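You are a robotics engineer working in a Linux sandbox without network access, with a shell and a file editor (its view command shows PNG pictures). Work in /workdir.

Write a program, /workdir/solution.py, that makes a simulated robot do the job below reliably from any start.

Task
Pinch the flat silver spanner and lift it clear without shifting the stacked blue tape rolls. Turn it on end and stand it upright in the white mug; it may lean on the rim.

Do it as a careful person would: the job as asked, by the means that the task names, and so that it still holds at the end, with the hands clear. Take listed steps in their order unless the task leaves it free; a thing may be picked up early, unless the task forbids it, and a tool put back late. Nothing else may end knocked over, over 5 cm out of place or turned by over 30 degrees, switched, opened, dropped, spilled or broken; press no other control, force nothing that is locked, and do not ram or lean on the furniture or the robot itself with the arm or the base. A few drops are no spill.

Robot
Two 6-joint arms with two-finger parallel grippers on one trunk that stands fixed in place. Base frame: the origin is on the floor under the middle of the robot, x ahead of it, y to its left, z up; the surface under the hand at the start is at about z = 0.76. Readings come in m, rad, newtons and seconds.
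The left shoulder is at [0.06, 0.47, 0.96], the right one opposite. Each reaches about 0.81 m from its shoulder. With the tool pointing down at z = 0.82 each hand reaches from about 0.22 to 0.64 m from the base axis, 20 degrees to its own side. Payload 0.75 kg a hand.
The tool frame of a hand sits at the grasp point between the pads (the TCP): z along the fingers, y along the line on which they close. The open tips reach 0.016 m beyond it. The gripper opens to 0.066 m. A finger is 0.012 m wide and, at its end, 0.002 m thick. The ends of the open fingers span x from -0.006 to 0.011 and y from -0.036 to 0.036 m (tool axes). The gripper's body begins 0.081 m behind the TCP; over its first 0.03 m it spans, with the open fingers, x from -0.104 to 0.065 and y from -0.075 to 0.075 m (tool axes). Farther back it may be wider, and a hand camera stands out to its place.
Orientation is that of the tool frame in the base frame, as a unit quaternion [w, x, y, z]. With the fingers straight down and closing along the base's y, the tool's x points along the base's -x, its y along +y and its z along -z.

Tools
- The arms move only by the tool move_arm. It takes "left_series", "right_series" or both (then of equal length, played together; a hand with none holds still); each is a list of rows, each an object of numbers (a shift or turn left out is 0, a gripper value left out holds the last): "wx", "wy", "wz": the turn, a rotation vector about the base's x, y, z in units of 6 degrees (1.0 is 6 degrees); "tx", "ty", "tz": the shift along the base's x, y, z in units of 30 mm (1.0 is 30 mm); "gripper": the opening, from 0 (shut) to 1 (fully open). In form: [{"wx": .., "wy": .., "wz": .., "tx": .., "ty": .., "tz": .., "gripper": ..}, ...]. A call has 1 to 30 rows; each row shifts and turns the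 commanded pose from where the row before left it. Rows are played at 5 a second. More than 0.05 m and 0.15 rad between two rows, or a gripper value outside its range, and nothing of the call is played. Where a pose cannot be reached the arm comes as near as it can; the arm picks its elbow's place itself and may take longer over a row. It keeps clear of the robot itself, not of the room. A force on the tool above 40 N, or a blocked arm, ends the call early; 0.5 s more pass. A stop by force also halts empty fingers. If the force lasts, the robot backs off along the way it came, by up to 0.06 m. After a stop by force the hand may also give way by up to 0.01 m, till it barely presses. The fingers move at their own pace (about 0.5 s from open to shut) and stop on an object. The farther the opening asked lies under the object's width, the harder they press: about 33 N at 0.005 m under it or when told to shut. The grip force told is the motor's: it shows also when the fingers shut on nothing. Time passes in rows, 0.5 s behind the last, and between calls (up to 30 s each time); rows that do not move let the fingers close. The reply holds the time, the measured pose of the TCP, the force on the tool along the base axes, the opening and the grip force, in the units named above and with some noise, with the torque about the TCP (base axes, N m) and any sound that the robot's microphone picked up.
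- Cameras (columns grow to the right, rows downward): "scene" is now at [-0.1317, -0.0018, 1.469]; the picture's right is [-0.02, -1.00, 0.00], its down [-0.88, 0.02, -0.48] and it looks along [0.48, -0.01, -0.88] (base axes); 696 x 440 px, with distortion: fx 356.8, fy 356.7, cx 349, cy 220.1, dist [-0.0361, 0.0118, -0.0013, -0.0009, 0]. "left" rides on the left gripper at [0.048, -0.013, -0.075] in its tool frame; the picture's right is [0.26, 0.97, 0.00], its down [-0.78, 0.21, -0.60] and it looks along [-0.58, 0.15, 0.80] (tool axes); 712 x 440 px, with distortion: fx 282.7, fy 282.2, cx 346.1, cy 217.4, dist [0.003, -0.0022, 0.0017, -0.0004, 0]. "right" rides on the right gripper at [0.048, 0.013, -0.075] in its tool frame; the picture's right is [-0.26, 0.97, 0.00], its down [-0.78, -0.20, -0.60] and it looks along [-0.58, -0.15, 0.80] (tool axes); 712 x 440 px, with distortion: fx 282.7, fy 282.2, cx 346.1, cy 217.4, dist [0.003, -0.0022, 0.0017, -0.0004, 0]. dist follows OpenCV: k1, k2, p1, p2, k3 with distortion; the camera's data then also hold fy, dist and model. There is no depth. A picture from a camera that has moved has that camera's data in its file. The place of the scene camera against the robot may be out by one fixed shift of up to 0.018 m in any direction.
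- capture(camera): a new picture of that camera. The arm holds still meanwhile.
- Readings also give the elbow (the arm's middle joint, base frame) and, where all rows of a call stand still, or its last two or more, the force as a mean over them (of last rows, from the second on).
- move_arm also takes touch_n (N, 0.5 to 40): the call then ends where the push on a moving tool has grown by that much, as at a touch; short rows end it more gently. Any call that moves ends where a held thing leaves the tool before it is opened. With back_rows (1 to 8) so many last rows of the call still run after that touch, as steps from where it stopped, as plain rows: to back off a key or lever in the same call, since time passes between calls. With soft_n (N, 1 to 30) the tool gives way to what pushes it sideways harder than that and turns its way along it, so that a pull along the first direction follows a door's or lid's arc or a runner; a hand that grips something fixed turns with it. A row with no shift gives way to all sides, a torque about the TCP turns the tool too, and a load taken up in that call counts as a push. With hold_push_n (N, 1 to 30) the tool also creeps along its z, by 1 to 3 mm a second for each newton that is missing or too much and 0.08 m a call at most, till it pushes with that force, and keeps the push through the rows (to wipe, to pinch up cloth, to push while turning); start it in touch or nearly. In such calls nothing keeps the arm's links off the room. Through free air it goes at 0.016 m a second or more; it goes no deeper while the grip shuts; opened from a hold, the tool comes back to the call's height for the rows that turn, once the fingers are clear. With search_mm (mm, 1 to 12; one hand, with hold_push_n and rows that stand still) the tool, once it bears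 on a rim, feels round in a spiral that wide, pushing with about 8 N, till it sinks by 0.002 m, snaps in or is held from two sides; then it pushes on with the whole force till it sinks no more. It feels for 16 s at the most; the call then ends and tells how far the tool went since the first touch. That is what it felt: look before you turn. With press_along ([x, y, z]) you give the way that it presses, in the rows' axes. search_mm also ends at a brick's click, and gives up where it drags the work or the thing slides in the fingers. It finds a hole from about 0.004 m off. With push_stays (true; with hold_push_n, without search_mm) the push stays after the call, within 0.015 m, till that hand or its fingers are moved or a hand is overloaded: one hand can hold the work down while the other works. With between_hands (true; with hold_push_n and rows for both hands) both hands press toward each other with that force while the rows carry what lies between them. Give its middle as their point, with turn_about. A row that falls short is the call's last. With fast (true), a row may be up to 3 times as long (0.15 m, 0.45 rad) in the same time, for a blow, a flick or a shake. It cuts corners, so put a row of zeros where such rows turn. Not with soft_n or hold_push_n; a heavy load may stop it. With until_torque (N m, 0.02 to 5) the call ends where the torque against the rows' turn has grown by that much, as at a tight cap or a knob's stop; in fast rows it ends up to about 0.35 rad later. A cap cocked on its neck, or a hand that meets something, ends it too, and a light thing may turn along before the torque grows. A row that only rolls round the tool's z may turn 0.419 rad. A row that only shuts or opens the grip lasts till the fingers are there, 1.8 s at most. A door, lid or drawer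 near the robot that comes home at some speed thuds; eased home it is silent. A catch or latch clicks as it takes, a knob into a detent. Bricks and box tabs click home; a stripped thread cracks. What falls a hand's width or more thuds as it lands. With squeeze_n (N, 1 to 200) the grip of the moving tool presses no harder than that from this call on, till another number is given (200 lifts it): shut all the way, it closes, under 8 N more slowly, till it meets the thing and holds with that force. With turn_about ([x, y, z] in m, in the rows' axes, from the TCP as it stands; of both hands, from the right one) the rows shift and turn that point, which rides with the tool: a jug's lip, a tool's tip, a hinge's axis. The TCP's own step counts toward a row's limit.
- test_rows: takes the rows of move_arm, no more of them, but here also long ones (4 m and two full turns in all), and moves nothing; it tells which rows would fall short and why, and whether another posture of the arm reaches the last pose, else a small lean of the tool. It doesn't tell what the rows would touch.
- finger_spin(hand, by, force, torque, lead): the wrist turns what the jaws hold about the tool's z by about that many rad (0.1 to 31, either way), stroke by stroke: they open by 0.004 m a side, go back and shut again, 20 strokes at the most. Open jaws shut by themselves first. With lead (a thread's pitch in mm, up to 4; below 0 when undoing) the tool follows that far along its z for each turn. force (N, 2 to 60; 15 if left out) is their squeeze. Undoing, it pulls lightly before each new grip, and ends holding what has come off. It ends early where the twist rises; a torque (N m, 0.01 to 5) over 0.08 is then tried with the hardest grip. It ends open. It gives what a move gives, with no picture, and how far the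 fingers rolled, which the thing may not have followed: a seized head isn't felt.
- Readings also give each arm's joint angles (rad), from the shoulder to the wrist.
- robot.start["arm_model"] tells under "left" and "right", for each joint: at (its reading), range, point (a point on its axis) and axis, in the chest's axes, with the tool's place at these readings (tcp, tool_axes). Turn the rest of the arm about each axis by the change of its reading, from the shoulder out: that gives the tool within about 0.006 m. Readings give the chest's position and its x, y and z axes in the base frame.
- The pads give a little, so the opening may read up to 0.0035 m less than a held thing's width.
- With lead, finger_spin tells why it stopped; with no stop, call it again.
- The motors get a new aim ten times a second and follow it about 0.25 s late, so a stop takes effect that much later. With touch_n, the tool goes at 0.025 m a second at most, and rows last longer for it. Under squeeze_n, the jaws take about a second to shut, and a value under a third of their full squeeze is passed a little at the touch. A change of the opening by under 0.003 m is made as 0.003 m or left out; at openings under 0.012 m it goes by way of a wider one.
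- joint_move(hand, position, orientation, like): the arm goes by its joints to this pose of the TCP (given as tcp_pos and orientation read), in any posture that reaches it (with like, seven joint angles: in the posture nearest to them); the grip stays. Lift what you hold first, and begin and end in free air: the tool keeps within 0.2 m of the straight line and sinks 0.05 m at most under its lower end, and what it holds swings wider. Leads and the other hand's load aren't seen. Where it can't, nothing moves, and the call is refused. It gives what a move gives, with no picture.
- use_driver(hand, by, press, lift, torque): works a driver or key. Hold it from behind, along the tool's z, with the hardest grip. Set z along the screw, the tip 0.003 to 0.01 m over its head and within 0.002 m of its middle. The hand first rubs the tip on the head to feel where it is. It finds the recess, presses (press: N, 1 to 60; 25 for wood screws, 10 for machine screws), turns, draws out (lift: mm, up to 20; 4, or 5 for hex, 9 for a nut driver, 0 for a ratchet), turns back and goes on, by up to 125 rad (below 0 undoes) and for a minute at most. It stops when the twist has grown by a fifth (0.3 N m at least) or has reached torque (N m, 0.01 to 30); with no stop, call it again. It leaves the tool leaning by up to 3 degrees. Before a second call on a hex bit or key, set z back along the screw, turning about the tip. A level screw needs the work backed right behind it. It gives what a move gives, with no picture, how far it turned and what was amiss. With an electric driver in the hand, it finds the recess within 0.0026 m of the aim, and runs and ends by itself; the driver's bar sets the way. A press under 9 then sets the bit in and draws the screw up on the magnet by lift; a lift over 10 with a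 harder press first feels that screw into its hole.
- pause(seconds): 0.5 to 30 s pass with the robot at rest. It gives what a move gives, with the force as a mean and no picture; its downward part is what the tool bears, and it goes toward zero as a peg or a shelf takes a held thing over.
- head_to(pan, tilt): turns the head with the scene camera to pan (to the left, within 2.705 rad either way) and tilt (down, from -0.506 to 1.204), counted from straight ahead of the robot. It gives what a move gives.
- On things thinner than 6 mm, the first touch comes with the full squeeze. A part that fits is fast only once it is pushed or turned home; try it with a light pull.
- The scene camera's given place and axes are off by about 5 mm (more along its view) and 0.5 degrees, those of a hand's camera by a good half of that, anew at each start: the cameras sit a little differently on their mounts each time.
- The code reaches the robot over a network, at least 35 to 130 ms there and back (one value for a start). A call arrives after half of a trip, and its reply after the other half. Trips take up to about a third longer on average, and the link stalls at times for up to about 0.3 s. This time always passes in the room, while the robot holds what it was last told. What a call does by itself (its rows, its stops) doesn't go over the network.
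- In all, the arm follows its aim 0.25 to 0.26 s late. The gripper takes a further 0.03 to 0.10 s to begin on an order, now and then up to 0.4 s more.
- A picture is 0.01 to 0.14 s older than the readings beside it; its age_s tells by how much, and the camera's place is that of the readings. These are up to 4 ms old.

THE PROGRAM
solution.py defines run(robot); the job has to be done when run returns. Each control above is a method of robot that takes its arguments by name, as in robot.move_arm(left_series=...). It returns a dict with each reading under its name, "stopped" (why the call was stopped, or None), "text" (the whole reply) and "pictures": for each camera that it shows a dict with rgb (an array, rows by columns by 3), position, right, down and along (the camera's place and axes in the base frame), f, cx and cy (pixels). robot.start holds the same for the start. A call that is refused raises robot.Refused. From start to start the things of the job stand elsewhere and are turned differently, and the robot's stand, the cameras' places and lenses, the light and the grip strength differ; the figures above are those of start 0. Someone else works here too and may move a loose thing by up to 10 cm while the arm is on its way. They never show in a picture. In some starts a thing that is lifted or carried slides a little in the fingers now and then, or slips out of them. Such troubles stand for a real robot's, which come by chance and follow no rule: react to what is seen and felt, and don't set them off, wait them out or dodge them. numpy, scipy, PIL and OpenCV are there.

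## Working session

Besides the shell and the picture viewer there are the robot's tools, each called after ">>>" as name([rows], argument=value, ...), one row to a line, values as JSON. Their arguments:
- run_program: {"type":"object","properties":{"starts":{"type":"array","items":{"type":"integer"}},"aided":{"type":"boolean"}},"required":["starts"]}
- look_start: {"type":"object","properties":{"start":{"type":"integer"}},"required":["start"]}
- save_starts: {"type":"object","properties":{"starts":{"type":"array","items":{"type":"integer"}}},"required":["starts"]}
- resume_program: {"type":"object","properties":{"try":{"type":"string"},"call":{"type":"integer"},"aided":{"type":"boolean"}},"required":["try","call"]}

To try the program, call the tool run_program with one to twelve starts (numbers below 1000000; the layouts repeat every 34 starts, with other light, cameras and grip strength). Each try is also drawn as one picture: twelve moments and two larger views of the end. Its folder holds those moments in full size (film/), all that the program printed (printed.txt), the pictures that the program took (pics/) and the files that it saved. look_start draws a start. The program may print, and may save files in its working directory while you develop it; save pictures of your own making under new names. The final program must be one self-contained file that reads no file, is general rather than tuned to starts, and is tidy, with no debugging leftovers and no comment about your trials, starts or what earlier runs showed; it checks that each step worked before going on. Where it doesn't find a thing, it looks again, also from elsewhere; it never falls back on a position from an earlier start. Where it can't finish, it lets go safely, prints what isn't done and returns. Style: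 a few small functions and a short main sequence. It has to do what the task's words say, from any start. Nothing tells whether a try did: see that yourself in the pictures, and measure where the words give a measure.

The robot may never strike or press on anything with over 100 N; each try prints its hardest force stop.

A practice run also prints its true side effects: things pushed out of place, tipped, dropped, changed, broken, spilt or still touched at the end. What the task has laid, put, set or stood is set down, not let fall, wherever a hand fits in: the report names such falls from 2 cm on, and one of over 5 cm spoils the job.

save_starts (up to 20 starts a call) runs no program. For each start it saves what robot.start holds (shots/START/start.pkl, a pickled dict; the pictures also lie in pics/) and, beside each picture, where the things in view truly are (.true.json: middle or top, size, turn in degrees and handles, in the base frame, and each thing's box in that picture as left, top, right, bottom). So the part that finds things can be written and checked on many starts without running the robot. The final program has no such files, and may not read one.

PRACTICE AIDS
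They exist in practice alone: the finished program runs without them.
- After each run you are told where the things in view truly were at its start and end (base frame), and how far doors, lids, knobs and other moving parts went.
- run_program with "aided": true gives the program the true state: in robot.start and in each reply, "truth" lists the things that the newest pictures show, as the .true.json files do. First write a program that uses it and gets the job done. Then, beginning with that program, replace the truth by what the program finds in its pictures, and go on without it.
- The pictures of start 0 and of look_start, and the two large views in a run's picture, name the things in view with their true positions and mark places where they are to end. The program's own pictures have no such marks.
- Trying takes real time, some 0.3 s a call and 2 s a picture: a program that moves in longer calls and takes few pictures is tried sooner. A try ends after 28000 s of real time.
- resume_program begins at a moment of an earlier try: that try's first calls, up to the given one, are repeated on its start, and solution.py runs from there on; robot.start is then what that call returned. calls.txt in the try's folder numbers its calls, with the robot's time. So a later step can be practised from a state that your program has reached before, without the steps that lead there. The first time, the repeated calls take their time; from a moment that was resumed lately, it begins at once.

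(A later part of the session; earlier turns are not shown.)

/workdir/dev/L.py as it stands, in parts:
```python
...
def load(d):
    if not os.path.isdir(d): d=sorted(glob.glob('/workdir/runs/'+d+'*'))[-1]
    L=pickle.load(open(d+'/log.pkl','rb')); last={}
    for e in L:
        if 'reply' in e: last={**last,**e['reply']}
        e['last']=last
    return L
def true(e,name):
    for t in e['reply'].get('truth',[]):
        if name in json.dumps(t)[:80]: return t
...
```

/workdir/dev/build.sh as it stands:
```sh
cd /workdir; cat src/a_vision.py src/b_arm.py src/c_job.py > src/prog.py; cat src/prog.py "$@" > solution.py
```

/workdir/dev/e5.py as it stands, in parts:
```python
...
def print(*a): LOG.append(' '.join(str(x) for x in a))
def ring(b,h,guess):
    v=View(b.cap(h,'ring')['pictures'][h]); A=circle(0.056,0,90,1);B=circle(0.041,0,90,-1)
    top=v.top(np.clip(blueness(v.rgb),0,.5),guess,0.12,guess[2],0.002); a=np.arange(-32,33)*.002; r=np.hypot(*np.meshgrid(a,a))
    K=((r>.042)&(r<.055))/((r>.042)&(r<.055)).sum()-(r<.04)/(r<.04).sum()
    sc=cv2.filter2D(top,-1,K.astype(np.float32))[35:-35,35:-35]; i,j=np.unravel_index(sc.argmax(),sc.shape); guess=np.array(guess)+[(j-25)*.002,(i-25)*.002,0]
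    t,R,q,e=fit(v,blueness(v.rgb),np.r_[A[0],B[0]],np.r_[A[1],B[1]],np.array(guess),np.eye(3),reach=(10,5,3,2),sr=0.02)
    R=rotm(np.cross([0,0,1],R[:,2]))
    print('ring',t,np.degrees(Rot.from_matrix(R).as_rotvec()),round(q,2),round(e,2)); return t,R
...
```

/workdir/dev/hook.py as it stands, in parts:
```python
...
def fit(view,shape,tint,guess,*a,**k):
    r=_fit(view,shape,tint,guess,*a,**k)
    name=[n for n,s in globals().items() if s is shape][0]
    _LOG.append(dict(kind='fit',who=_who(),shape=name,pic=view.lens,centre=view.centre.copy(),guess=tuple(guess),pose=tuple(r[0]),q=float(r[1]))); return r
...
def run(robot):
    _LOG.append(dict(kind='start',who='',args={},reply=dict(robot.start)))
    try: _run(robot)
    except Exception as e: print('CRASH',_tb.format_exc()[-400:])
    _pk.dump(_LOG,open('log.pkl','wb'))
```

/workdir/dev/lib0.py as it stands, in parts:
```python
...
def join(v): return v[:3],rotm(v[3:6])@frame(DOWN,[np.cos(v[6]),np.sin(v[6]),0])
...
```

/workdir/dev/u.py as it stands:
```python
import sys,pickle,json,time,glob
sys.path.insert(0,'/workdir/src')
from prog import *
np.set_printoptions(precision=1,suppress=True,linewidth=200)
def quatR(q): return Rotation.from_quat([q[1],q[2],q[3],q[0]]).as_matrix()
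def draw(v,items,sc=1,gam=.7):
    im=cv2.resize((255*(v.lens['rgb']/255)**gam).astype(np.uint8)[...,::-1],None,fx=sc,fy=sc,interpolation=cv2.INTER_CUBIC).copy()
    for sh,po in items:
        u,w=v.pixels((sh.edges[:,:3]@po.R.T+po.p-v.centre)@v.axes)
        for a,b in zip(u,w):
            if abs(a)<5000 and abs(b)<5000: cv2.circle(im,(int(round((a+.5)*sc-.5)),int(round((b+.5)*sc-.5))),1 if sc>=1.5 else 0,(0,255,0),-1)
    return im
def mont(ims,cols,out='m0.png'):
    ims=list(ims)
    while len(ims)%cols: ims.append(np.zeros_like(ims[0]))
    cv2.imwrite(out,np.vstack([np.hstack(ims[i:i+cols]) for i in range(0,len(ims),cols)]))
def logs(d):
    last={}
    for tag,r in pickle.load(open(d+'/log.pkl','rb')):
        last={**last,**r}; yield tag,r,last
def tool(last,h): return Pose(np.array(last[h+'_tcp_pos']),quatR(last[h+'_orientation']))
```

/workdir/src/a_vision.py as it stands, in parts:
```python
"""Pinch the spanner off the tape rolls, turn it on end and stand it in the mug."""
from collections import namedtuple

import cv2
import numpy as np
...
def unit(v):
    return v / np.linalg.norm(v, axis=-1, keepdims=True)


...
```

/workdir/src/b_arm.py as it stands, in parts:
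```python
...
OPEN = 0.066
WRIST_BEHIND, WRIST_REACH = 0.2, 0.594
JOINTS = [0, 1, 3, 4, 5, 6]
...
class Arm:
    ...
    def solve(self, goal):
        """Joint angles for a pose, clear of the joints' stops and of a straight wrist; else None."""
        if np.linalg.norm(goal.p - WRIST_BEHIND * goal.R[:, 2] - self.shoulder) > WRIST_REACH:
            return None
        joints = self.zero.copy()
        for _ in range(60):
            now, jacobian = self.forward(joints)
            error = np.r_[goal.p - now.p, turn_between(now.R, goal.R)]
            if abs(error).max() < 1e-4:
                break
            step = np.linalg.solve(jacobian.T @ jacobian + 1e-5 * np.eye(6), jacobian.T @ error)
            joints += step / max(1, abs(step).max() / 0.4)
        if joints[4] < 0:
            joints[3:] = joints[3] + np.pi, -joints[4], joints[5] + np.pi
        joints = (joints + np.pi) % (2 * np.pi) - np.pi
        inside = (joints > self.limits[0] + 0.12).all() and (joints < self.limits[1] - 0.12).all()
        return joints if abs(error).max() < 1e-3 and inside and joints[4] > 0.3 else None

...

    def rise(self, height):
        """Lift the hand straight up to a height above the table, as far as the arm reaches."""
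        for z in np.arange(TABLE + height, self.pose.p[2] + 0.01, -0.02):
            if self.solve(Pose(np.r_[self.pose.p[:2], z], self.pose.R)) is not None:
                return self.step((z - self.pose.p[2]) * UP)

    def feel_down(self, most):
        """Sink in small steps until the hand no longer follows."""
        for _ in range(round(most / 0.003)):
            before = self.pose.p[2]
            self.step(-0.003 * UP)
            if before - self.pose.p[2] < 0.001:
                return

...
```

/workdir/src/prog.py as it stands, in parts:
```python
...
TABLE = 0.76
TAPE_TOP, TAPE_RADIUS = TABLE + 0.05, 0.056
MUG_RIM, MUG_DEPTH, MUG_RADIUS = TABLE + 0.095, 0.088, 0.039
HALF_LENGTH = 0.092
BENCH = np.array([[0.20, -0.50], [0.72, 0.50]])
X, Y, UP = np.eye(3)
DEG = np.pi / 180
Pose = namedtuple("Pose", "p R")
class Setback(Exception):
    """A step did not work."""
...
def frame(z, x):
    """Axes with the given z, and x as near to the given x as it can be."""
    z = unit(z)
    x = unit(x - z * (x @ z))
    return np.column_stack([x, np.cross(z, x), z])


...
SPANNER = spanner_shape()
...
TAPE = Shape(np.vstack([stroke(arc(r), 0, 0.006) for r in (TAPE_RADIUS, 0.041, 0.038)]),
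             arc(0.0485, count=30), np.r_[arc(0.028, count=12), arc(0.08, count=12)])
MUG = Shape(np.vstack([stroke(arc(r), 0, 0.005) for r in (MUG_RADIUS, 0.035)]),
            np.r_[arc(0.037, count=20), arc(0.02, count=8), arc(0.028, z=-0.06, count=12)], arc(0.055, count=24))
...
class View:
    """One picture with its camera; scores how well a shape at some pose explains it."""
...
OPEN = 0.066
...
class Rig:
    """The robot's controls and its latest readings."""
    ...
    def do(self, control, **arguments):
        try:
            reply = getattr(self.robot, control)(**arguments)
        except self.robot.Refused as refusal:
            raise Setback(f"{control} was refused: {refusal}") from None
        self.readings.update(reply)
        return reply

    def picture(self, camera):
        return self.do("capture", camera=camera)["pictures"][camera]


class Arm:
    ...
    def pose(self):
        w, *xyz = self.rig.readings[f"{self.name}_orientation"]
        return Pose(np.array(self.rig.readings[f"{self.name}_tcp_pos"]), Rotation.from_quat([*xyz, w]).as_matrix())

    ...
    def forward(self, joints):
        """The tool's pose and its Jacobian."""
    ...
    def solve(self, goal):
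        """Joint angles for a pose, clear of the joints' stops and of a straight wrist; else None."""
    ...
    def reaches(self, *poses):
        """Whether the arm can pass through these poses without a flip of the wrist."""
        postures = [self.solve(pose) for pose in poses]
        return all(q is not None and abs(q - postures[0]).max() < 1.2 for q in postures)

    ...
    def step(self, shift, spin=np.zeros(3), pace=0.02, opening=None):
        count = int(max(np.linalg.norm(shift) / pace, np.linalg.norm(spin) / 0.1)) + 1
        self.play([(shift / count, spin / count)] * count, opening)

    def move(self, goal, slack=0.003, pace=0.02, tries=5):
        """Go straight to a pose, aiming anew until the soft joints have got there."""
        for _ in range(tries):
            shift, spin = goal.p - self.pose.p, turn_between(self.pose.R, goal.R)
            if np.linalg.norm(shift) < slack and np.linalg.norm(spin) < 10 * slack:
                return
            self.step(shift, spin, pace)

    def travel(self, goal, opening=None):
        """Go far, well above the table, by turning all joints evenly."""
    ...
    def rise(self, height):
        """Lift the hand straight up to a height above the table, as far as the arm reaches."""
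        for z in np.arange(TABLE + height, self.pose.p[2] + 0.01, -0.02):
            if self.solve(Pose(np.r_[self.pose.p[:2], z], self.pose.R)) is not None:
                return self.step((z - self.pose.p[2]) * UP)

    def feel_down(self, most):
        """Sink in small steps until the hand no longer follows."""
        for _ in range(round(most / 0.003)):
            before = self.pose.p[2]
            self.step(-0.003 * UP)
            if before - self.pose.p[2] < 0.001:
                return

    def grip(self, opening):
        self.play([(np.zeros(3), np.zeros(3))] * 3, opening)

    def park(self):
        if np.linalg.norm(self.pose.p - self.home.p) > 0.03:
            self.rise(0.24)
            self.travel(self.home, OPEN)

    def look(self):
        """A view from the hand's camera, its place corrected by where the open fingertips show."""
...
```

View /workdir/m0.png

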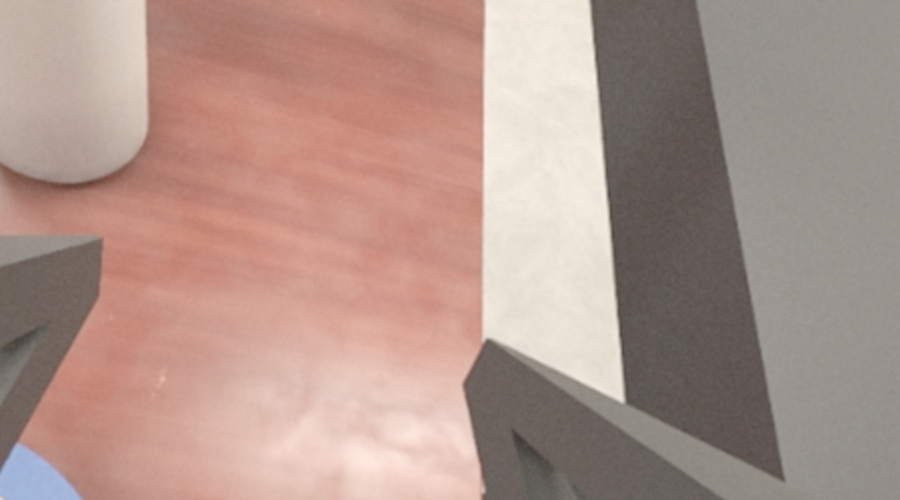

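```bash
cd /workdir && cp src/c_job.py dev/c_job_v1.py && cat > src/c_job.py <<'EOF'


# ---------------------------------------------------------------- planning

PINCH = np.array([0.003, 0.0, -0.003])  # where the shank lies between the pads, in the tool frame
BALANCE = 0.014  # the pinch lies this far from the spanner's middle, toward its heavier open jaw
STRADDLE = 0.03  # the opening with which the fingers go down beside the shank
BODY = np.array([(-0.104, y, z) for y in np.linspace(-0.075, 0.075, 5) for z in (-0.081, -0.111, -0.15)])


def raised(pose, height):
    return Pose(pose.p + height * UP, pose.R)


def within(tool, pose):
    return Pose((pose.p - tool.p) @ tool.R, tool.R.T @ pose.R)


def placed(tool, pose):
    return Pose(tool.p + tool.R @ pose.p, tool.R @ pose.R)


def pinch_pose(spanner, tilt):
    """The tool's pose for pinching a lying spanner by its edges, the fingers tilted toward its ring."""
    along, normal = spanner.R[:, 0], spanner.R[:, 2]
    R = frame(-np.sin(tilt) * along - np.cos(tilt) * normal, along)
    return Pose(spanner.p + BALANCE * along - R @ PINCH, R)


def standing_pose(held, foot, heading, lean):
    """The tool's pose that puts the held spanner's ring at a point, its top leaning away along heading."""
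    ahead, along = np.array([np.cos(heading), np.sin(heading), 0]), held.R[:, 0]
    R = frame(np.cos(lean) * UP + np.sin(lean) * ahead, np.cross(ahead, UP)) @ frame(along, Y).T
    return Pose(foot - R @ (held.p - HALF_LENGTH * along), R)


def way_in(arm, held, rim, tape):
    """The tool's poses with the ring over the mug and on its floor, or None if out of reach.

    The spanner ends leaning toward the far rim: steeply, unless the hand would then come too low.
    """
    lean = max(11 * DEG, 16 * DEG + np.arcsin(held.R[2, 0]))
    beyond = 0.029 - MUG_DEPTH * np.tan(lean)
    outward = np.arctan2(*(rim - arm.shoulder)[1::-1])
    for swing in (32, 42, 22, 55, -22, -32):
        heading = outward + arm.side * swing * DEG
        foot = rim + np.array([beyond * np.cos(heading), beyond * np.sin(heading), -MUG_DEPTH])
        entry, floor = standing_pose(held, rim + 0.015 * UP, heading, lean), standing_pose(held, foot, heading, lean)
        body = floor.p + BODY @ floor.R.T
        near_tape = (np.linalg.norm((body - tape.p)[:, :2], axis=1) < TAPE_RADIUS + 0.03) & (body[:, 2] < TAPE_TOP + 0.025)
        if beyond > -0.026 and not near_tape.any() and arm.reaches(raised(entry, 0.03), entry, floor):
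            return entry, floor


def choose(rig, spanner, rim, tape):
    """An arm and a tilt that reach the spanner, and if possible the way into the mug as well."""
    nearest_first = sorted(rig.arms, key=lambda arm: np.linalg.norm(spanner.p - arm.shoulder))
    options = [(arm, tilt, pinch_pose(spanner, tilt)) for tilt in np.array([5, 12, 20, 28]) * DEG for arm in nearest_first]
    options = [(arm, tilt, tool) for arm, tilt, tool in options if arm.reaches(tool, raised(tool, 0.1))]
    for arm, tilt, tool in options:
        way = way_in(arm, within(tool, spanner), rim, tape)
        if way:
            return arm, tilt, way
    if not options:
        raise Setback("the spanner is out of reach")
    return *options[0][:2], None


# ---------------------------------------------------------------- finding things

def search_bench(view, shape, tint, height):
    middle, half = BENCH.mean(0), (BENCH[1] - BENCH[0]) / 2
    return fit(view, shape, tint, Pose(np.r_[middle, height], np.eye(3)), [*half, 0, 0, 0, 0], 16000, (2.5, 1.2), 0)


def find_mug(view):
    mug, match = search_bench(view, MUG, "white", MUG_RIM)
    if match < 0.75:
        raise Setback("the mug is not in view")
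    return mug.p


def find_spanner(view):
    tape, match = search_bench(view, TAPE, "blue", TAPE_TOP)
    spanner, match = fit(view, SPANNER, "grey", raised(tape, 0.002), [0.04, 0.04, 0, 0, 0, np.pi], 12000, (2, 1), 0)
    if match < 0.55:
        raise Setback("the spanner is not in view")
    return spanner, tape


def sight_mug(arm, rim, entry):
    """The rim's middle as this arm finds it in the posture in which it will set the spanner in."""
    arm.travel(raised(entry, 0.02), OPEN)
    mug, match = fit(arm.look(), MUG, "white", Pose(rim, np.eye(3)), [0.05, 0.05, 0.025, 0.1, 0.1, 0], 6000, (8, 4, 2, 1.2))
    if match < 0.6:
        raise Setback("the mug is not under the hand")
    return mug


def sight_spanner(arm, spanner, tape, first):
    """The poses of the spanner and of the tape under it, from the hand's camera."""
    view, doubt = arm.look(), 0.05 if first else 0.015
    seen, match = fit(view, TAPE, "blue", tape, [doubt, doubt, doubt * 0.6, doubt * 3, doubt * 3, 0], 6000, (8, 4, 2, 1.2))
    spread = [0.025, 0.025, 0, 0, 0, 0.25] if first else [0.001, 0.005, 0, 0, 0, 0.06]
    spanner, match = fit(view, SPANNER, "grey", placed(seen, within(tape, spanner)), spread)
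    if match < 0.55:
        raise Setback("the spanner is not under the hand")
    return spanner, seen


def check_held(arm, view, held):
    """The spanner's pose in the tool frame, as it shows between the fingers now."""
    if arm.width < 0.007:
        raise Setback("the spanner has slipped from the pinch")
    seen, match = fit(view, SPANNER, None, placed(arm.pose, held), [0.015, 0.002, 0.012, 0.08, 0.6, 0.1], 6000, pull=0.04)
    if match < 0.27:
        raise Setback("the spanner has swung round in the pinch")
    return within(arm.pose, seen)


# ---------------------------------------------------------------- the steps

def pinch(arm, spanner, tape, tilt):
    """Straddle the shank, correcting by eye on the way down, shut and lift. Returns the held pose."""
    arm.travel(raised(pinch_pose(spanner, tilt), 0.1), OPEN)
    spanner, tape = sight_spanner(arm, spanner, tape, True)
    arm.grip(STRADDLE)
    for height, slack in ((0.052, 0.008), (0.03, 0.003), (0.012, 0.004), (0.0, 0.004)):
        for _ in range(3):
            arm.move(raised(pinch_pose(spanner, tilt), height), slack * 0.7, pace=0.012, tries=3 if height > 0.02 else 1)
            spanner, tape = sight_spanner(arm, spanner, tape, False)
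            miss = abs(within(arm.pose, raised(pinch_pose(spanner, tilt), height)).p * [0.8, 1.2, 1]).max()
            if miss < slack:
                break
        if miss > slack + 0.004:
            raise Setback("the fingers did not get round the spanner")
    lying = within(arm.pose, spanner)
    arm.grip(0.0)
    arm.step(0.055 * UP, pace=0.012)
    flat = np.array([1, 0, 1])
    return Pose(lying.p * flat, frame(lying.R[:, 2] * flat, lying.R[:, 0] * flat))


def stand_in_mug(arm, held, mug, tape):
    """Turn the spanner on end, lower it to the mug's floor and let go."""
    seen = check_held(arm, arm.look(), held)
    arm.rise(0.18)
    arm.travel(raised(way_in(arm, seen, mug.p, tape)[0], 0.025))
    for height in (0.025, 0.0):
        view = arm.look()
        seen = check_held(arm, view, held)
        fit(view, MUG, "white", mug, [0.03, 0.03, 0.003, 0, 0, 0], 3000, (4, 2, 1.2))
        entry, floor = way_in(arm, seen, mug.p, tape)
        if height:
            arm.move(entry)
    arm.move(raised(floor, 0.06), pace=0.01, tries=2)
    check_held(arm, arm.look(), held)
    arm.move(raised(floor, 0.004), pace=0.01, tries=2)
    check_held(arm, arm.look(), held)
    arm.feel_down(0.012)
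    arm.grip(0.028)
    arm.step(-0.07 * floor.R[:, 2] + 0.03 * UP)
    arm.step(0.04 * UP, opening=OPEN)
    arm.look()


def run(robot):
    rig = Rig(robot)
    rig.do("head_to", pan=0.0, tilt=0.9)
    for arm in rig.arms:
        arm.park()
    view = View(rig.picture("scene"))
    rim, (spanner, tape) = find_mug(view), find_spanner(view)
    arm, tilt, way = choose(rig, spanner, rim, tape)
    mug = sight_mug(arm, rim, way[0])
    held = pinch(arm, spanner, tape, tilt)
    stand_in_mug(arm, held, mug, tape)
    arm.park()
    rig.picture("scene")
EOF
sed -i "s/print('CRASH',_tb.format_exc()\[-400:\])/print('CRASH',str(e)[:120] if isinstance(e,Setback) else _tb.format_exc()[-400:])/" dev/hook.py
sh dev/build.sh dev/hook.py; cat > dev/t10.py <<'EOF'
from u import *
class R: start=pickle.load(open('/workdir/shots/0/start.pkl','rb'))
rig=Rig(R)
for c in [(.38,.12),(.43,.12),(.43,.17),(.38,.17),(.38,.07),(.48,.12),(.48,.02),(.38,.22),(.38,.02),(.43,.07)]:
  for e in ((0,0),(.02,-.015),(.02,.015)):
    sp=Pose(np.r_[np.add(c,e),.812],frame(UP,-Y)); rim=np.r_[np.add(c,e)+[.02,-.22],MUG_RIM]; t=time.time()
    arm,tilt,way=choose(rig,sp,rim,sp); T=pinch_pose(sp,tilt); held=within(T,sp)
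    a,b=arm.solve(Pose(np.r_[T.p[:2],TABLE+.18],T.R)),arm.solve(raised(way[0],.025))
    P=[arm.forward(q)[0] for q in np.linspace(a if a is not None else arm.solve(raised(T,.1)),b,30)]
    low=min(min((placed(p,held).p+s*HALF_LENGTH*placed(p,held).R[:,0])[2] for s in (-1,1)) for p in P)
    print(c,arm.name,round(tilt/DEG),(arm.solve(T)/DEG).round().astype(int),(arm.solve(way[1])/DEG).round().astype(int),'hd',round(np.arctan2(*way[1].R[1::-1,2])/DEG),'low %.3f'%low,'xmax %.2f'%(max(p.p[0] for p in P)-sp.p[0]))
EOF
cd dev; OMP_NUM_THREADS=1 python3 t10.py
```

```text
(0.38, 0.12) left 5 [ 50  39  81  -4  64 141] [  68   56   66 -103   40  -59] hd -27 low 0.895 xmax 0.08
(0.38, 0.12) left 5 [ 49  43  72  -3  68 140] [ 67  61  56 -97  39 -68] hd -26 low 0.895 xmax 0.08
(0.38, 0.12) left 5 [ 47  39  80  -4  64 139] [  66   55   67 -104   40  -59] hd -25 low 0.895 xmax 0.08
(0.43, 0.12) left 5 [ 46  45  69  -4  70 137] [ 64  61  54 -96  39 -69] hd -24 low 0.895 xmax 0.08
(0.43, 0.12) left 12 [ 47  55  49  -8  84 138] [ 61  63  46 -77  26 -93] hd -33 low 0.893 xmax 0.07
(0.43, 0.12) left 5 [ 43  46  67  -4  70 134] [ 62  61  54 -96  39 -69] hd -22 low 0.895 xmax 0.08
(0.43, 0.17) left 5 [ 42  39  81  -4  64 133] [  62   53   71 -106   41  -55] hd -21 low 0.895 xmax 0.08
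(0.43, 0.17) left 5 [ 41  43  72  -4  68 133] [  61   58   62 -101   40  -63] hd -21 low 0.895 xmax 0.08
(0.43, 0.17) left 5 [ 39  40  79  -4  64 131] [  60   53   71 -106   41  -56] hd -19 low 0.895 xmax 0.08
(0.38, 0.17) left 5 [ 46  33  92  -4  59 138] [  67   48   81 -111   43  -48] hd -25 low 0.895 xmax 0.09
(0.38, 0.17) left 5 [ 45  37  85  -4  62 137] [  65   52   73 -107   42  -54] hd -24 low 0.895 xmax 0.08
(0.38, 0.17) left 5 [ 43  33  91  -4  59 135] [  64   48   82 -111   43  -48] hd -23 low 0.895 xmax 0.08
(0.38, 0.07) left 20 [ 56  57  47 -11  92 147] [  66   62   44  -53   29 -116] hd -39 low 0.889 xmax 0.06
(0.38, 0.07) right 20 [ 53  53  55  14  57 -44] [  52   25  118 -107   38  -43] hd 8 low 0.895 xmax 0.07
(0.38, 0.07) left 5 [ 51  46  66  -3  71 142] [  65   61   55 -105   28  -64] hd -37 low 0.895 xmax 0.09Traceback (most recent call last):
  File "/workdir/dev/t10.py", line 8, in <module>
    a,b=arm.solve(Pose(np.r_[T.p[:2],TABLE+.18],T.R)),arm.solve(raised(way[0],.025))
                                                                       ~~~^^^
TypeError: 'NoneType' object is not subscriptable
```

```bash
cd /workdir/dev && cat > t11.py <<'EOF'
from u import *
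class R: start=pickle.load(open('/workdir/shots/0/start.pkl','rb'))
rig=Rig(R); print((rig.arms[0].limits/DEG).round())
for c in [(.38,.12),(.43,.12),(.38,.07),(.48,.12),(.48,.02),(.38,.02),(.43,.07)]:
  for e in ((0,0),(.02,-.015),(.02,.015)):
    sp=Pose(np.r_[np.add(c,e),.812],frame(UP,-Y)); rim=np.r_[np.add(c,e)+[.02,-.22],MUG_RIM]; out=''
    for arm in rig.arms:
        out+=' | '+arm.name[0]
        for tilt in (-5,5,12,20,28,36):
            T=pinch_pose(sp,tilt*DEG); a=arm.reaches(T,raised(T,.1)); w=way_in(arm,within(T,sp),rim,sp)
            out+=' %d%s%s'%(tilt,'P' if a else '-','M' if w else '-')
    print(c,e,out)
EOF
OMP_NUM_THREADS=1 python3 t11.py
```

```text
[[-175. -104.    2. -175. -105. -175.]
 [ 175.   70.  178.  175.  126.  175.]]
(0.38, 0.12) (0, 0)  | l -5PM 5PM 12PM 20PM 28PM 36PM | r -5-M 5-M 12-M 20-M 28-M 36PM
(0.38, 0.12) (0.02, -0.015)  | l -5PM 5PM 12PM 20PM 28PM 36-- | r -5-M 5-M 12-M 20-M 28-M 36PM
(0.38, 0.12) (0.02, 0.015)  | l -5PM 5PM 12PM 20PM 28PM 36PM | r -5-M 5-M 12-M 20-M 28-M 36-M
(0.43, 0.12) (0, 0)  | l -5PM 5PM 12PM 20PM 28-M 36-- | r -5-M 5-M 12-M 20-M 28-M 36-M
(0.43, 0.12) (0.02, -0.015)  | l -5P- 5P- 12PM 20-- 28-- 36-- | r -5-M 5-M 12-M 20-M 28-M 36-M
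(0.43, 0.12) (0.02, 0.015)  | l -5PM 5PM 12PM 20PM 28-M 36-- | r -5-M 5-M 12-M 20-M 28-M 36-M
(0.38, 0.07) (0, 0)  | l -5P- 5P- 12P- 20PM 28-- 36-- | r -5-M 5-M 12-M 20PM 28PM 36PM
(0.38, 0.07) (0.02, -0.015)  | l -5P- 5P- 12-- 20-- 28-- 36-- | r -5-M 5-M 12-M 20PM 28PM 36PM
(0.38, 0.07) (0.02, 0.015)  | l -5PM 5PM 12PM 20PM 28-- 36-- | r -5-M 5-M 12-M 20-M 28PM 36PM
(0.48, 0.12) (0, 0)  | l -5P- 5P- 12-- 20-- 28-- 36-- | r -5-M 5-M 12-M 20-M 28-M 36-M
(0.48, 0.12) (0.02, -0.015)  | l -5P- 5-- 12-- 20-- 28-- 36-- | r -5-M 5-M 12-M 20-M 28-M 36-M
(0.48, 0.12) (0.02, 0.015)  | l -5P- 5P- 12-- 20-- 28-- 36-- | r -5-M 5-M 12-M 20-M 28-M 36-M
(0.48, 0.02) (0, 0)  | l -5-- 5-- 12-- 20-- 28-- 36-- | r -5-M 5-M 12-M 20-M 28PM 36PM
(0.48, 0.02) (0.02, -0.015)  | l -5-- 5-- 12-- 20-- 28-- 36-- | r -5-M 5-M 12-M 20-M 28PM 36PM
(0.48, 0.02) (0.02, 0.015)  | l -5-- 5-- 12-- 20-- 28-- 36-- | r -5-M 5-M 12-M 20-M 28-M 36PM
(0.38, 0.02) (0, 0)  | l -5P- 5-- 12-- 20-- 28-- 36-- | r -5-M 5PM 12PM 20PM 28PM 36PM
(0.38, 0.02) (0.02, -0.015)  | l -5P- 5-- 12-- 20-- 28-- 36-- | r -5-M 5PM 12PM 20PM 28PM 36PM
(0.38, 0.02) (0.02, 0.015)  | l -5P- 5P- 12-- 20-- 28-- 36-- | r -5-M 5-M 12PM 20PM 28PM 36PM
(0.43, 0.07) (0, 0)  | l -5P- 5P- 12-- 20-- 28-- 36-- | r -5-M 5-M 12-M 20-M 28PM 36PM
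(0.43, 0.07) (0.02, -0.015)  | l -5P- 5-- 12-- 20-- 28-- 36-- | r -5-M 5-M 12-M 20-M 28PM 36PM
(0.43, 0.07) (0.02, 0.015)  | l -5P- 5P- 12-- 20-- 28-- 36-- | r -5-M 5-M 12-M 20-M 28-M 36PM
```

```bash
cd /workdir/dev && cat > t12.py <<'EOF'
from u import *
import prog
class R: start=pickle.load(open('/workdir/shots/0/start.pkl','rb'))
rig=Rig(R); arm=rig.arms[0]; print(arm.shoulder*1e3,arm.points*1e3,arm.tool.p*1e3)
prog.WRIST_REACH=.7
for c in [(.48,.12),(.50,.105)]:
    sp=Pose(np.r_[c,.812],frame(UP,-Y)); rim=np.r_[np.array(c)+[.02,-.22],MUG_RIM]
    for tilt in (0,5):
      T=pinch_pose(sp,tilt*DEG); held=within(T,sp); print('pinch',[round(np.linalg.norm(p.p-.2*p.R[:,2]-arm.shoulder),3) for p in (T,raised(T,.1))])
    for swing in (0,10,16,22,32):
        lean=11*DEG; beyond=0.029-MUG_DEPTH*np.tan(lean); heading=np.arctan2(*(rim-arm.shoulder)[1::-1])+swing*DEG
        foot=rim+np.array([beyond*np.cos(heading),beyond*np.sin(heading),-MUG_DEPTH])
        entry,floor=standing_pose(held,rim+.015*UP,heading,lean),standing_pose(held,foot,heading,lean)
        body=floor.p+BODY@floor.R.T
        print(c,swing,[(round(np.linalg.norm(p.p-.2*p.R[:,2]-arm.shoulder),3),None if arm.solve(p) is None else (arm.solve(p)/DEG).round()[2:5].astype(int).tolist()) for p in (raised(entry,.03),floor)],np.linalg.norm((body-sp.p)[:,:2],axis=1)[body[:,2]<TAPE_TOP+.025].min().round(3))
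EOF
OMP_NUM_THREADS=1 python3 t12.py | sed 's/np.float64//g'
```

```text
[ 60.  469.9 960. ] [[  60.   469.9  911.9]
 [  60.   469.9  960. ]
 [ 116.3  373.1 1244.6]
 [ 216.6  200.7 1258.8]
 [ 266.8  114.5 1265.9]
 [ 266.   115.7 1161.2]] [ 265.3  116.8 1066.2]
pinch [(0.556), (0.573)]
pinch [(0.567), (0.584)]
(0.48, 0.12) 0 [((0.558), None), ((0.563), None)] 0.065
(0.48, 0.12) 10 [((0.562), None), ((0.566), None)] 0.078
(0.48, 0.12) 16 [((0.567), [53, -74, 21]), ((0.571), None)] 0.091
(0.48, 0.12) 22 [((0.574), [48, -74, 29]), ((0.578), None)] 0.105
(0.48, 0.12) 32 [((0.591), [37, -70, 42]), ((0.593), None)] 0.124
pinch [(0.581), (0.598)]
pinch [(0.592), (0.608)]
(0.5, 0.105) 0 [((0.582), None), ((0.587), None)] 0.065
(0.5, 0.105) 10 [((0.585), None), ((0.59), None)] 0.079
(0.5, 0.105) 16 [((0.59), [37, -57, 24]), ((0.595), None)] 0.092
(0.5, 0.105) 22 [((0.598), [30, -59, 32]), ((0.602), None)] 0.107
(0.5, 0.105) 32 [((0.614), None), ((0.617), None)] 0.125
```

```bash
cd /workdir && python3 - <<'EOF'
import re
s=open('src/b_arm.py').read()
s=s.replace("WRIST_BEHIND, WRIST_REACH = 0.2, 0.594","WRIST_BEHIND, WRIST_REACH = 0.2, 0.6")
s=s.replace("self.limits[0] + 0.12).all() and (joints < self.limits[1] - 0.12)","self.limits[0] + 0.05).all() and (joints < self.limits[1] - 0.05)")
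open('src/b_arm.py','w').write(s)
s=open('src/c_job.py').read()
a=s.index("def way_in"); b=s.index("# ---------------------------------------------------------------- finding")
s=s[:a]+'''def way_in(arm, held, rim, tape):
    """The tool's poses with the ring over the mug and on its floor, or None if out of reach.

    The spanner ends leaning toward the far rim, as steeply as the hand's height and reach allow.
    """
    least = max(11 * DEG, 16 * DEG + np.arcsin(held.R[2, 0]))
    outward = np.arctan2(*(rim - arm.shoulder)[1::-1])
    for lean, swing in product(np.arange(least, 32 * DEG, 5 * DEG), (32, 42, 22, 14, 55, -22, -32)):
        heading, beyond = outward + arm.side * swing * DEG, 0.029 - MUG_DEPTH * np.tan(lean)
        foot = rim + np.array([beyond * np.cos(heading), beyond * np.sin(heading), -MUG_DEPTH])
        entry, floor = standing_pose(held, rim + 0.015 * UP, heading, lean), standing_pose(held, foot, heading, lean)
        body = floor.p + BODY @ floor.R.T
        near_tape = (np.linalg.norm((body - tape.p)[:, :2], axis=1) < TAPE_RADIUS + 0.03) & (body[:, 2] < TAPE_TOP + 0.025)
        if not near_tape.any() and arm.reaches(floor, entry, raised(entry, 0.025)):
            return entry, floor


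def choose(arms, spanner, rim, tape):
    """An arm and a tilt that reach the spanner and the mug, if possible with some reach to spare."""
    for spare, tilt, arm in product((0.02, 0.0), np.array([5, 12, 20, 28, -3, 36]) * DEG, arms):
        tool, further = pinch_pose(spanner, tilt), spare * unit(rim - arm.shoulder)
        held, tool = within(tool, spanner), Pose(tool.p + further, tool.R)
        if arm.reaches(tool, raised(tool, 0.05)) and way_in(arm, held, rim + further, tape):
            return arm, tilt, way_in(arm, held, rim, tape)
    raise Setback("the spanner is out of reach")


'''+s[b:]
s=s.replace("choose(rig, spanner, rim, tape)","choose(rig.arms, spanner, rim, tape)")
open('src/c_job.py','w').write(s)
s=open('src/a_vision.py').read()
s=s.replace("from collections import namedtuple\n","from collections import namedtuple\nfrom itertools import product\n")
open('src/a_vision.py','w').write(s)
EOF
sh dev/build.sh dev/hook.py; cat > dev/t10.py <<'EOF'
from u import *
class R: start=pickle.load(open('/workdir/shots/0/start.pkl','rb'))
rig=Rig(R)
for c in [(.38,.12),(.43,.12),(.38,.07),(.48,.12),(.48,.02),(.38,.22),(.38,.02),(.43,.07)]:
  for e in ((0,0),(.015,-.015),(.02,.015),(-.015,.015)):
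    sp=Pose(np.r_[np.add(c,e),.812],frame(UP,-Y)); rim=np.r_[np.add(c,e)+[.02,-.22],MUG_RIM]; t=time.time()
    try: arm,tilt,way=choose(rig.arms,sp,rim,sp)
    except Setback: print(c,e,'NONE'); continue
    T=pinch_pose(sp,tilt); held=within(T,sp)
    print(c,e,arm.name,round(tilt/DEG),(arm.solve(T)/DEG).round().astype(int),(arm.solve(way[1])/DEG).round().astype(int),'hd',round(np.arctan2(*way[1].R[1::-1,2])/DEG),'lean',round(np.arccos(placed(way[1],held).R[2,0])/DEG),'hover',arm.solve(raised(T,.1)) is not None,'%.1fs'%(time.time()-t))
EOF
cd dev; OMP_NUM_THREADS=1 python3 t10.py
```

```text
(0.38, 0.12) (0, 0) left 5 [ 50  39  81  -4  64 141] [  68   56   66 -103   40  -59] hd -27 lean 11 hover True 0.0s
(0.38, 0.12) (0.015, -0.015) left 5 [ 50  43  73  -3  68 141] [ 67  60  57 -98  39 -67] hd -27 lean 11 hover True 0.0s
(0.38, 0.12) (0.02, 0.015) left 5 [ 47  39  80  -4  64 139] [  66   55   67 -104   40  -59] hd -25 lean 11 hover True 0.0s
(0.38, 0.12) (-0.015, 0.015) left 5 [ 50  35  88  -4  61 142] [  69   52   74 -107   42  -54] hd -28 lean 11 hover True 0.0s
(0.43, 0.12) (0, 0) left 5 [ 46  45  69  -4  70 137] [ 64  61  54 -96  39 -69] hd -24 lean 11 hover True 0.0s
(0.43, 0.12) (0.015, -0.015) left 5 [ 46  50  60  -4  74 137] [  61   63   51 -102   27  -69] hd -33 lean 11 hover True 0.0s
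(0.43, 0.12) (0.02, 0.015) left 5 [ 43  46  67  -4  70 134] [ 62  61  54 -96  39 -69] hd -22 lean 11 hover True 0.0s
(0.43, 0.12) (-0.015, 0.015) left 5 [ 46  41  77  -4  66 137] [  65   57   64 -102   40  -61] hd -24 lean 11 hover True 0.0s
(0.38, 0.07) (0, 0) left 12 [ 55  51  58  -7  81 146] [ 69  65  41 -74  38 -92] hd -29 lean 11 hover True 0.1s
(0.38, 0.07) (0.015, -0.015) right 20 [ 53  53  56  14  56 -43] [  52   24  119 -107   38  -42] hd 9 lean 11 hover True 0.0s
(0.38, 0.07) (0.02, 0.015) left 5 [ 51  46  66  -3  71 142] [ 68  65  46 -91  39 -75] hd -27 lean 11 hover True 0.0s
(0.38, 0.07) (-0.015, 0.015) left 5 [ 54  42  75  -3  67 145] [ 70  61  56 -97  39 -68] hd -30 lean 11 hover True 0.0s
(0.48, 0.12) (0, 0) left 5 [ 42  53  52  -4  77 133] [ 58  65  46 -97  27 -74] hd -30 lean 11 hover True 0.1s
(0.48, 0.12) (0.015, -0.015) NONE
(0.48, 0.12) (0.02, 0.015) left 5 [ 40  55  49  -4  79 130] [ 56  65  46 -96  27 -75] hd -28 lean 11 hover True 0.1s
(0.48, 0.12) (-0.015, 0.015) left 5 [ 42  48  63  -4  72 133] [ 61  64  49 -93  39 -73] hd -21 lean 11 hover True 0.0s
(0.48, 0.02) (0, 0) right 28 [ 43  57  50  25  56 -58] [ 41  29 104 -82  31 -70] hd 0 lean 11 hover True 0.0s
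(0.48, 0.02) (0.015, -0.015) right 28 [ 40  57  49  25  57 -60] [ 38  29 102 -81  31 -72] hd -3 lean 11 hover True 0.0s
(0.48, 0.02) (0.02, 0.015) right 36 [ 41  61  45  33  54 -65] [ 39  32  93 -55  32 -99] hd 0 lean 11 hover True 0.0s
(0.48, 0.02) (-0.015, 0.015) right 28 [ 45  57  50  24  55 -56] [ 43  28 105 -83  31 -69] hd 2 lean 11 hover True 0.0s
(0.38, 0.22) (0, 0) left 5 [ 41  28 102  -5  54 134] [  65   43   94 -116   47  -40] hd -22 lean 11 hover True 0.0s
(0.38, 0.22) (0.015, -0.015) left 5 [ 41  31  96  -4  57 134] [  64   46   88 -114   45  -44] hd -22 lean 11 hover True 0.0s
(0.38, 0.22) (0.02, 0.015) left 5 [ 38  28 100  -5  55 131] [  62   43   94 -116   47  -40] hd -20 lean 11 hover True 0.0s
(0.38, 0.22) (-0.015, 0.015) left 5 [ 41  25 107  -5  52 134] [  66   40   99 -118   48  -36] hd -22 lean 11 hover True 0.0s
(0.38, 0.02) (0, 0) right 5 [ 55  53  54   3  69 -36] [  54   28  129 -124   59  -20] hd 6 lean 11 hover True 0.0s
(0.38, 0.02) (0.015, -0.015) right 5 [ 53  52  56   3  68 -38] [  51   28  128 -124   59  -20] hd 4 lean 11 hover True 0.0s
(0.38, 0.02) (0.02, 0.015) right 12 [ 53  54  52   8  65 -40] [  52   26  123 -118   48  -30] hd 6 lean 11 hover True 0.0s
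(0.38, 0.02) (-0.015, 0.015) right 5 [ 57  54  52   3  70 -34] [  57   28  129 -124   59  -20] hd 9 lean 11 hover True 0.0s
(0.43, 0.07) (0, 0) right 28 [ 50  57  49  22  54 -50] [ 49  27 107 -85  31 -68] hd 7 lean 11 hover True 0.0s
(0.43, 0.07) (0.015, -0.015) right 28 [ 48  57  50  23  54 -53] [ 46  27 106 -84  31 -68] hd 5 lean 11 hover True 0.0s
(0.43, 0.07) (0.02, 0.015) right 36 [ 48  61  45  31  50 -58] [ 46  30  96 -57  31 -96] hd 7 lean 11 hover True 0.1s
(0.43, 0.07) (-0.015, 0.015) left 5 [ 49  48  62  -3  73 140] [  64   63   51 -102   27  -69] hd -36 lean 11 hover True 0.0s
```

```bash
cd /workdir && python3 - <<'EOF'
s=open('src/c_job.py').read()
s=s.replace('''    for lean, swing in product(np.arange(least, 32 * DEG, 5 * DEG), (32, 42, 22, 14, 55, -22, -32)):
        heading, beyond = outward + arm.side * swing * DEG, 0.029 - MUG_DEPTH * np.tan(lean)
''','''    for short, lean, swing in product((0, 0.025), np.arange(least, 32 * DEG, 5 * DEG), (32, 42, 22, 14, 55, -22, -32)):
        heading, beyond = outward + arm.side * swing * DEG, max(0.029 - short - MUG_DEPTH * np.tan(lean), -0.025)
''')
open('src/c_job.py','w').write(s)
EOF
sh dev/build.sh dev/hook.py; cd dev; OMP_NUM_THREADS=1 python3 t10.py | grep "0.48, 0.12\|0.43, 0.07"; python3 - <<'EOF'
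import json,glob
o=[]
for s in range(34):
    t=[t for t in json.load(open(glob.glob(f'/workdir/shots/{s}/**/*scene*.true.json',recursive=True)[0])) if 'spanner' in t['name']] if 0 else None
    f=glob.glob(f'/workdir/shots/{s}/**/*.true.json',recursive=True)
    for g in f:
        j=json.load(open(g)); j=j if isinstance(j,list) else j.get('things',j)
        t=[t for t in j if 'spanner' in t['name']]
        if t: o.append('%d:%s'%(s,t[0]['centre'][:2])); break
print(' '.join(o).replace('0.','.').replace(', ',','))
EOF
```

```text
(0.48, 0.12) (0, 0) left 5 [ 42  53  52  -4  77 133] [ 58  65  46 -97  27 -74] hd -30 lean 11 hover True 0.0s
(0.48, 0.12) (0.015, -0.015) left 5 [ 42  60  39  -4  84 133] [ 59  65  47 -97  28 -74] hd -30 lean 11 hover False 0.1s
(0.48, 0.12) (0.02, 0.015) left 5 [ 40  55  49  -4  79 130] [ 56  65  46 -96  27 -75] hd -28 lean 11 hover True 0.0s
(0.48, 0.12) (-0.015, 0.015) left 5 [ 42  48  63  -4  72 133] [ 61  64  49 -93  39 -73] hd -21 lean 11 hover True 0.0s
(0.43, 0.07) (0, 0) right 28 [ 50  57  49  22  54 -50] [ 49  27 107 -85  31 -68] hd 7 lean 11 hover True 0.0s
(0.43, 0.07) (0.015, -0.015) right 28 [ 48  57  50  23  54 -53] [ 46  27 106 -84  31 -68] hd 5 lean 11 hover True 0.0s
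(0.43, 0.07) (0.02, 0.015) left 5 [ 47  54  51  -3  78 137] [  63   62   53 -102   28  -67] hd -34 lean 11 hover True 0.1s
(0.43, 0.07) (-0.015, 0.015) left 5 [ 49  48  62  -3  73 140] [  64   63   51 -102   27  -69] hd -36 lean 11 hover True 0.0s
0:[.43,.12] 1:[.38,.12] 2:[.38,.22] 3:[.38,.17] 4:[.38,.12] 5:[.38,.12] 6:[.43,.17] 7:[.38,.07] 8:[.38,.12] 9:[.38,.12] 10:[.38,.02] 11:[.38,.12] 12:[.38,.07] 13:[.48,.12] 14:[.38,.12] 15:[.38,.12] 16:[.38,.12] 17:[.43,.17] 18:[.38,.12] 19:[.38,.12] 20:[.48,.02] 21:[.43,.07] 22:[.38,.12] 23:[.38,.17] 24:[.38,.12] 25:[.43,.12] 26:[.38,.12] 27:[.38,.12] 28:[.38,.12] 29:[.48,.02] 30:[.43,.17] 31:[.48,.12] 32:[.43,.12] 33:[.43,.12]
```

```bash
cd /workdir && python3 - <<'EOF'
s=open('src/b_arm.py').read()
a=s.index("    def rise("); b=s.index("    def feel_down")
s=s[:a]+'''    def over(self, pose, height):
        """The pose raised by a height, and drawn in toward the shoulder as far as it needs to be reached."""
        inward = unit((self.shoulder - pose.p) * [1, 1, 0])
        choices = [Pose(pose.p + height * UP + by * inward, pose.R) for by in np.arange(0, 0.15, 0.01)]
        return next((choice for choice in choices if self.solve(choice) is not None), choices[0])

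    def rise(self, height):
        """Lift the hand to at least this height above the table."""
        if self.pose.p[2] < TABLE + height - 0.02:
            self.step(self.over(self.pose, TABLE + height - self.pose.p[2]).p - self.pose.p)

'''+s[b:]
open('src/b_arm.py','w').write(s)
s=open('src/c_job.py').read()
s=s.replace("arm.travel(raised(pinch_pose(spanner, tilt), 0.1), OPEN)","arm.travel(arm.over(pinch_pose(spanner, tilt), 0.1), OPEN)")
open('src/c_job.py','w').write(s)
EOF
sh dev/build.sh dev/hook.py
```

```text
(no output)
```

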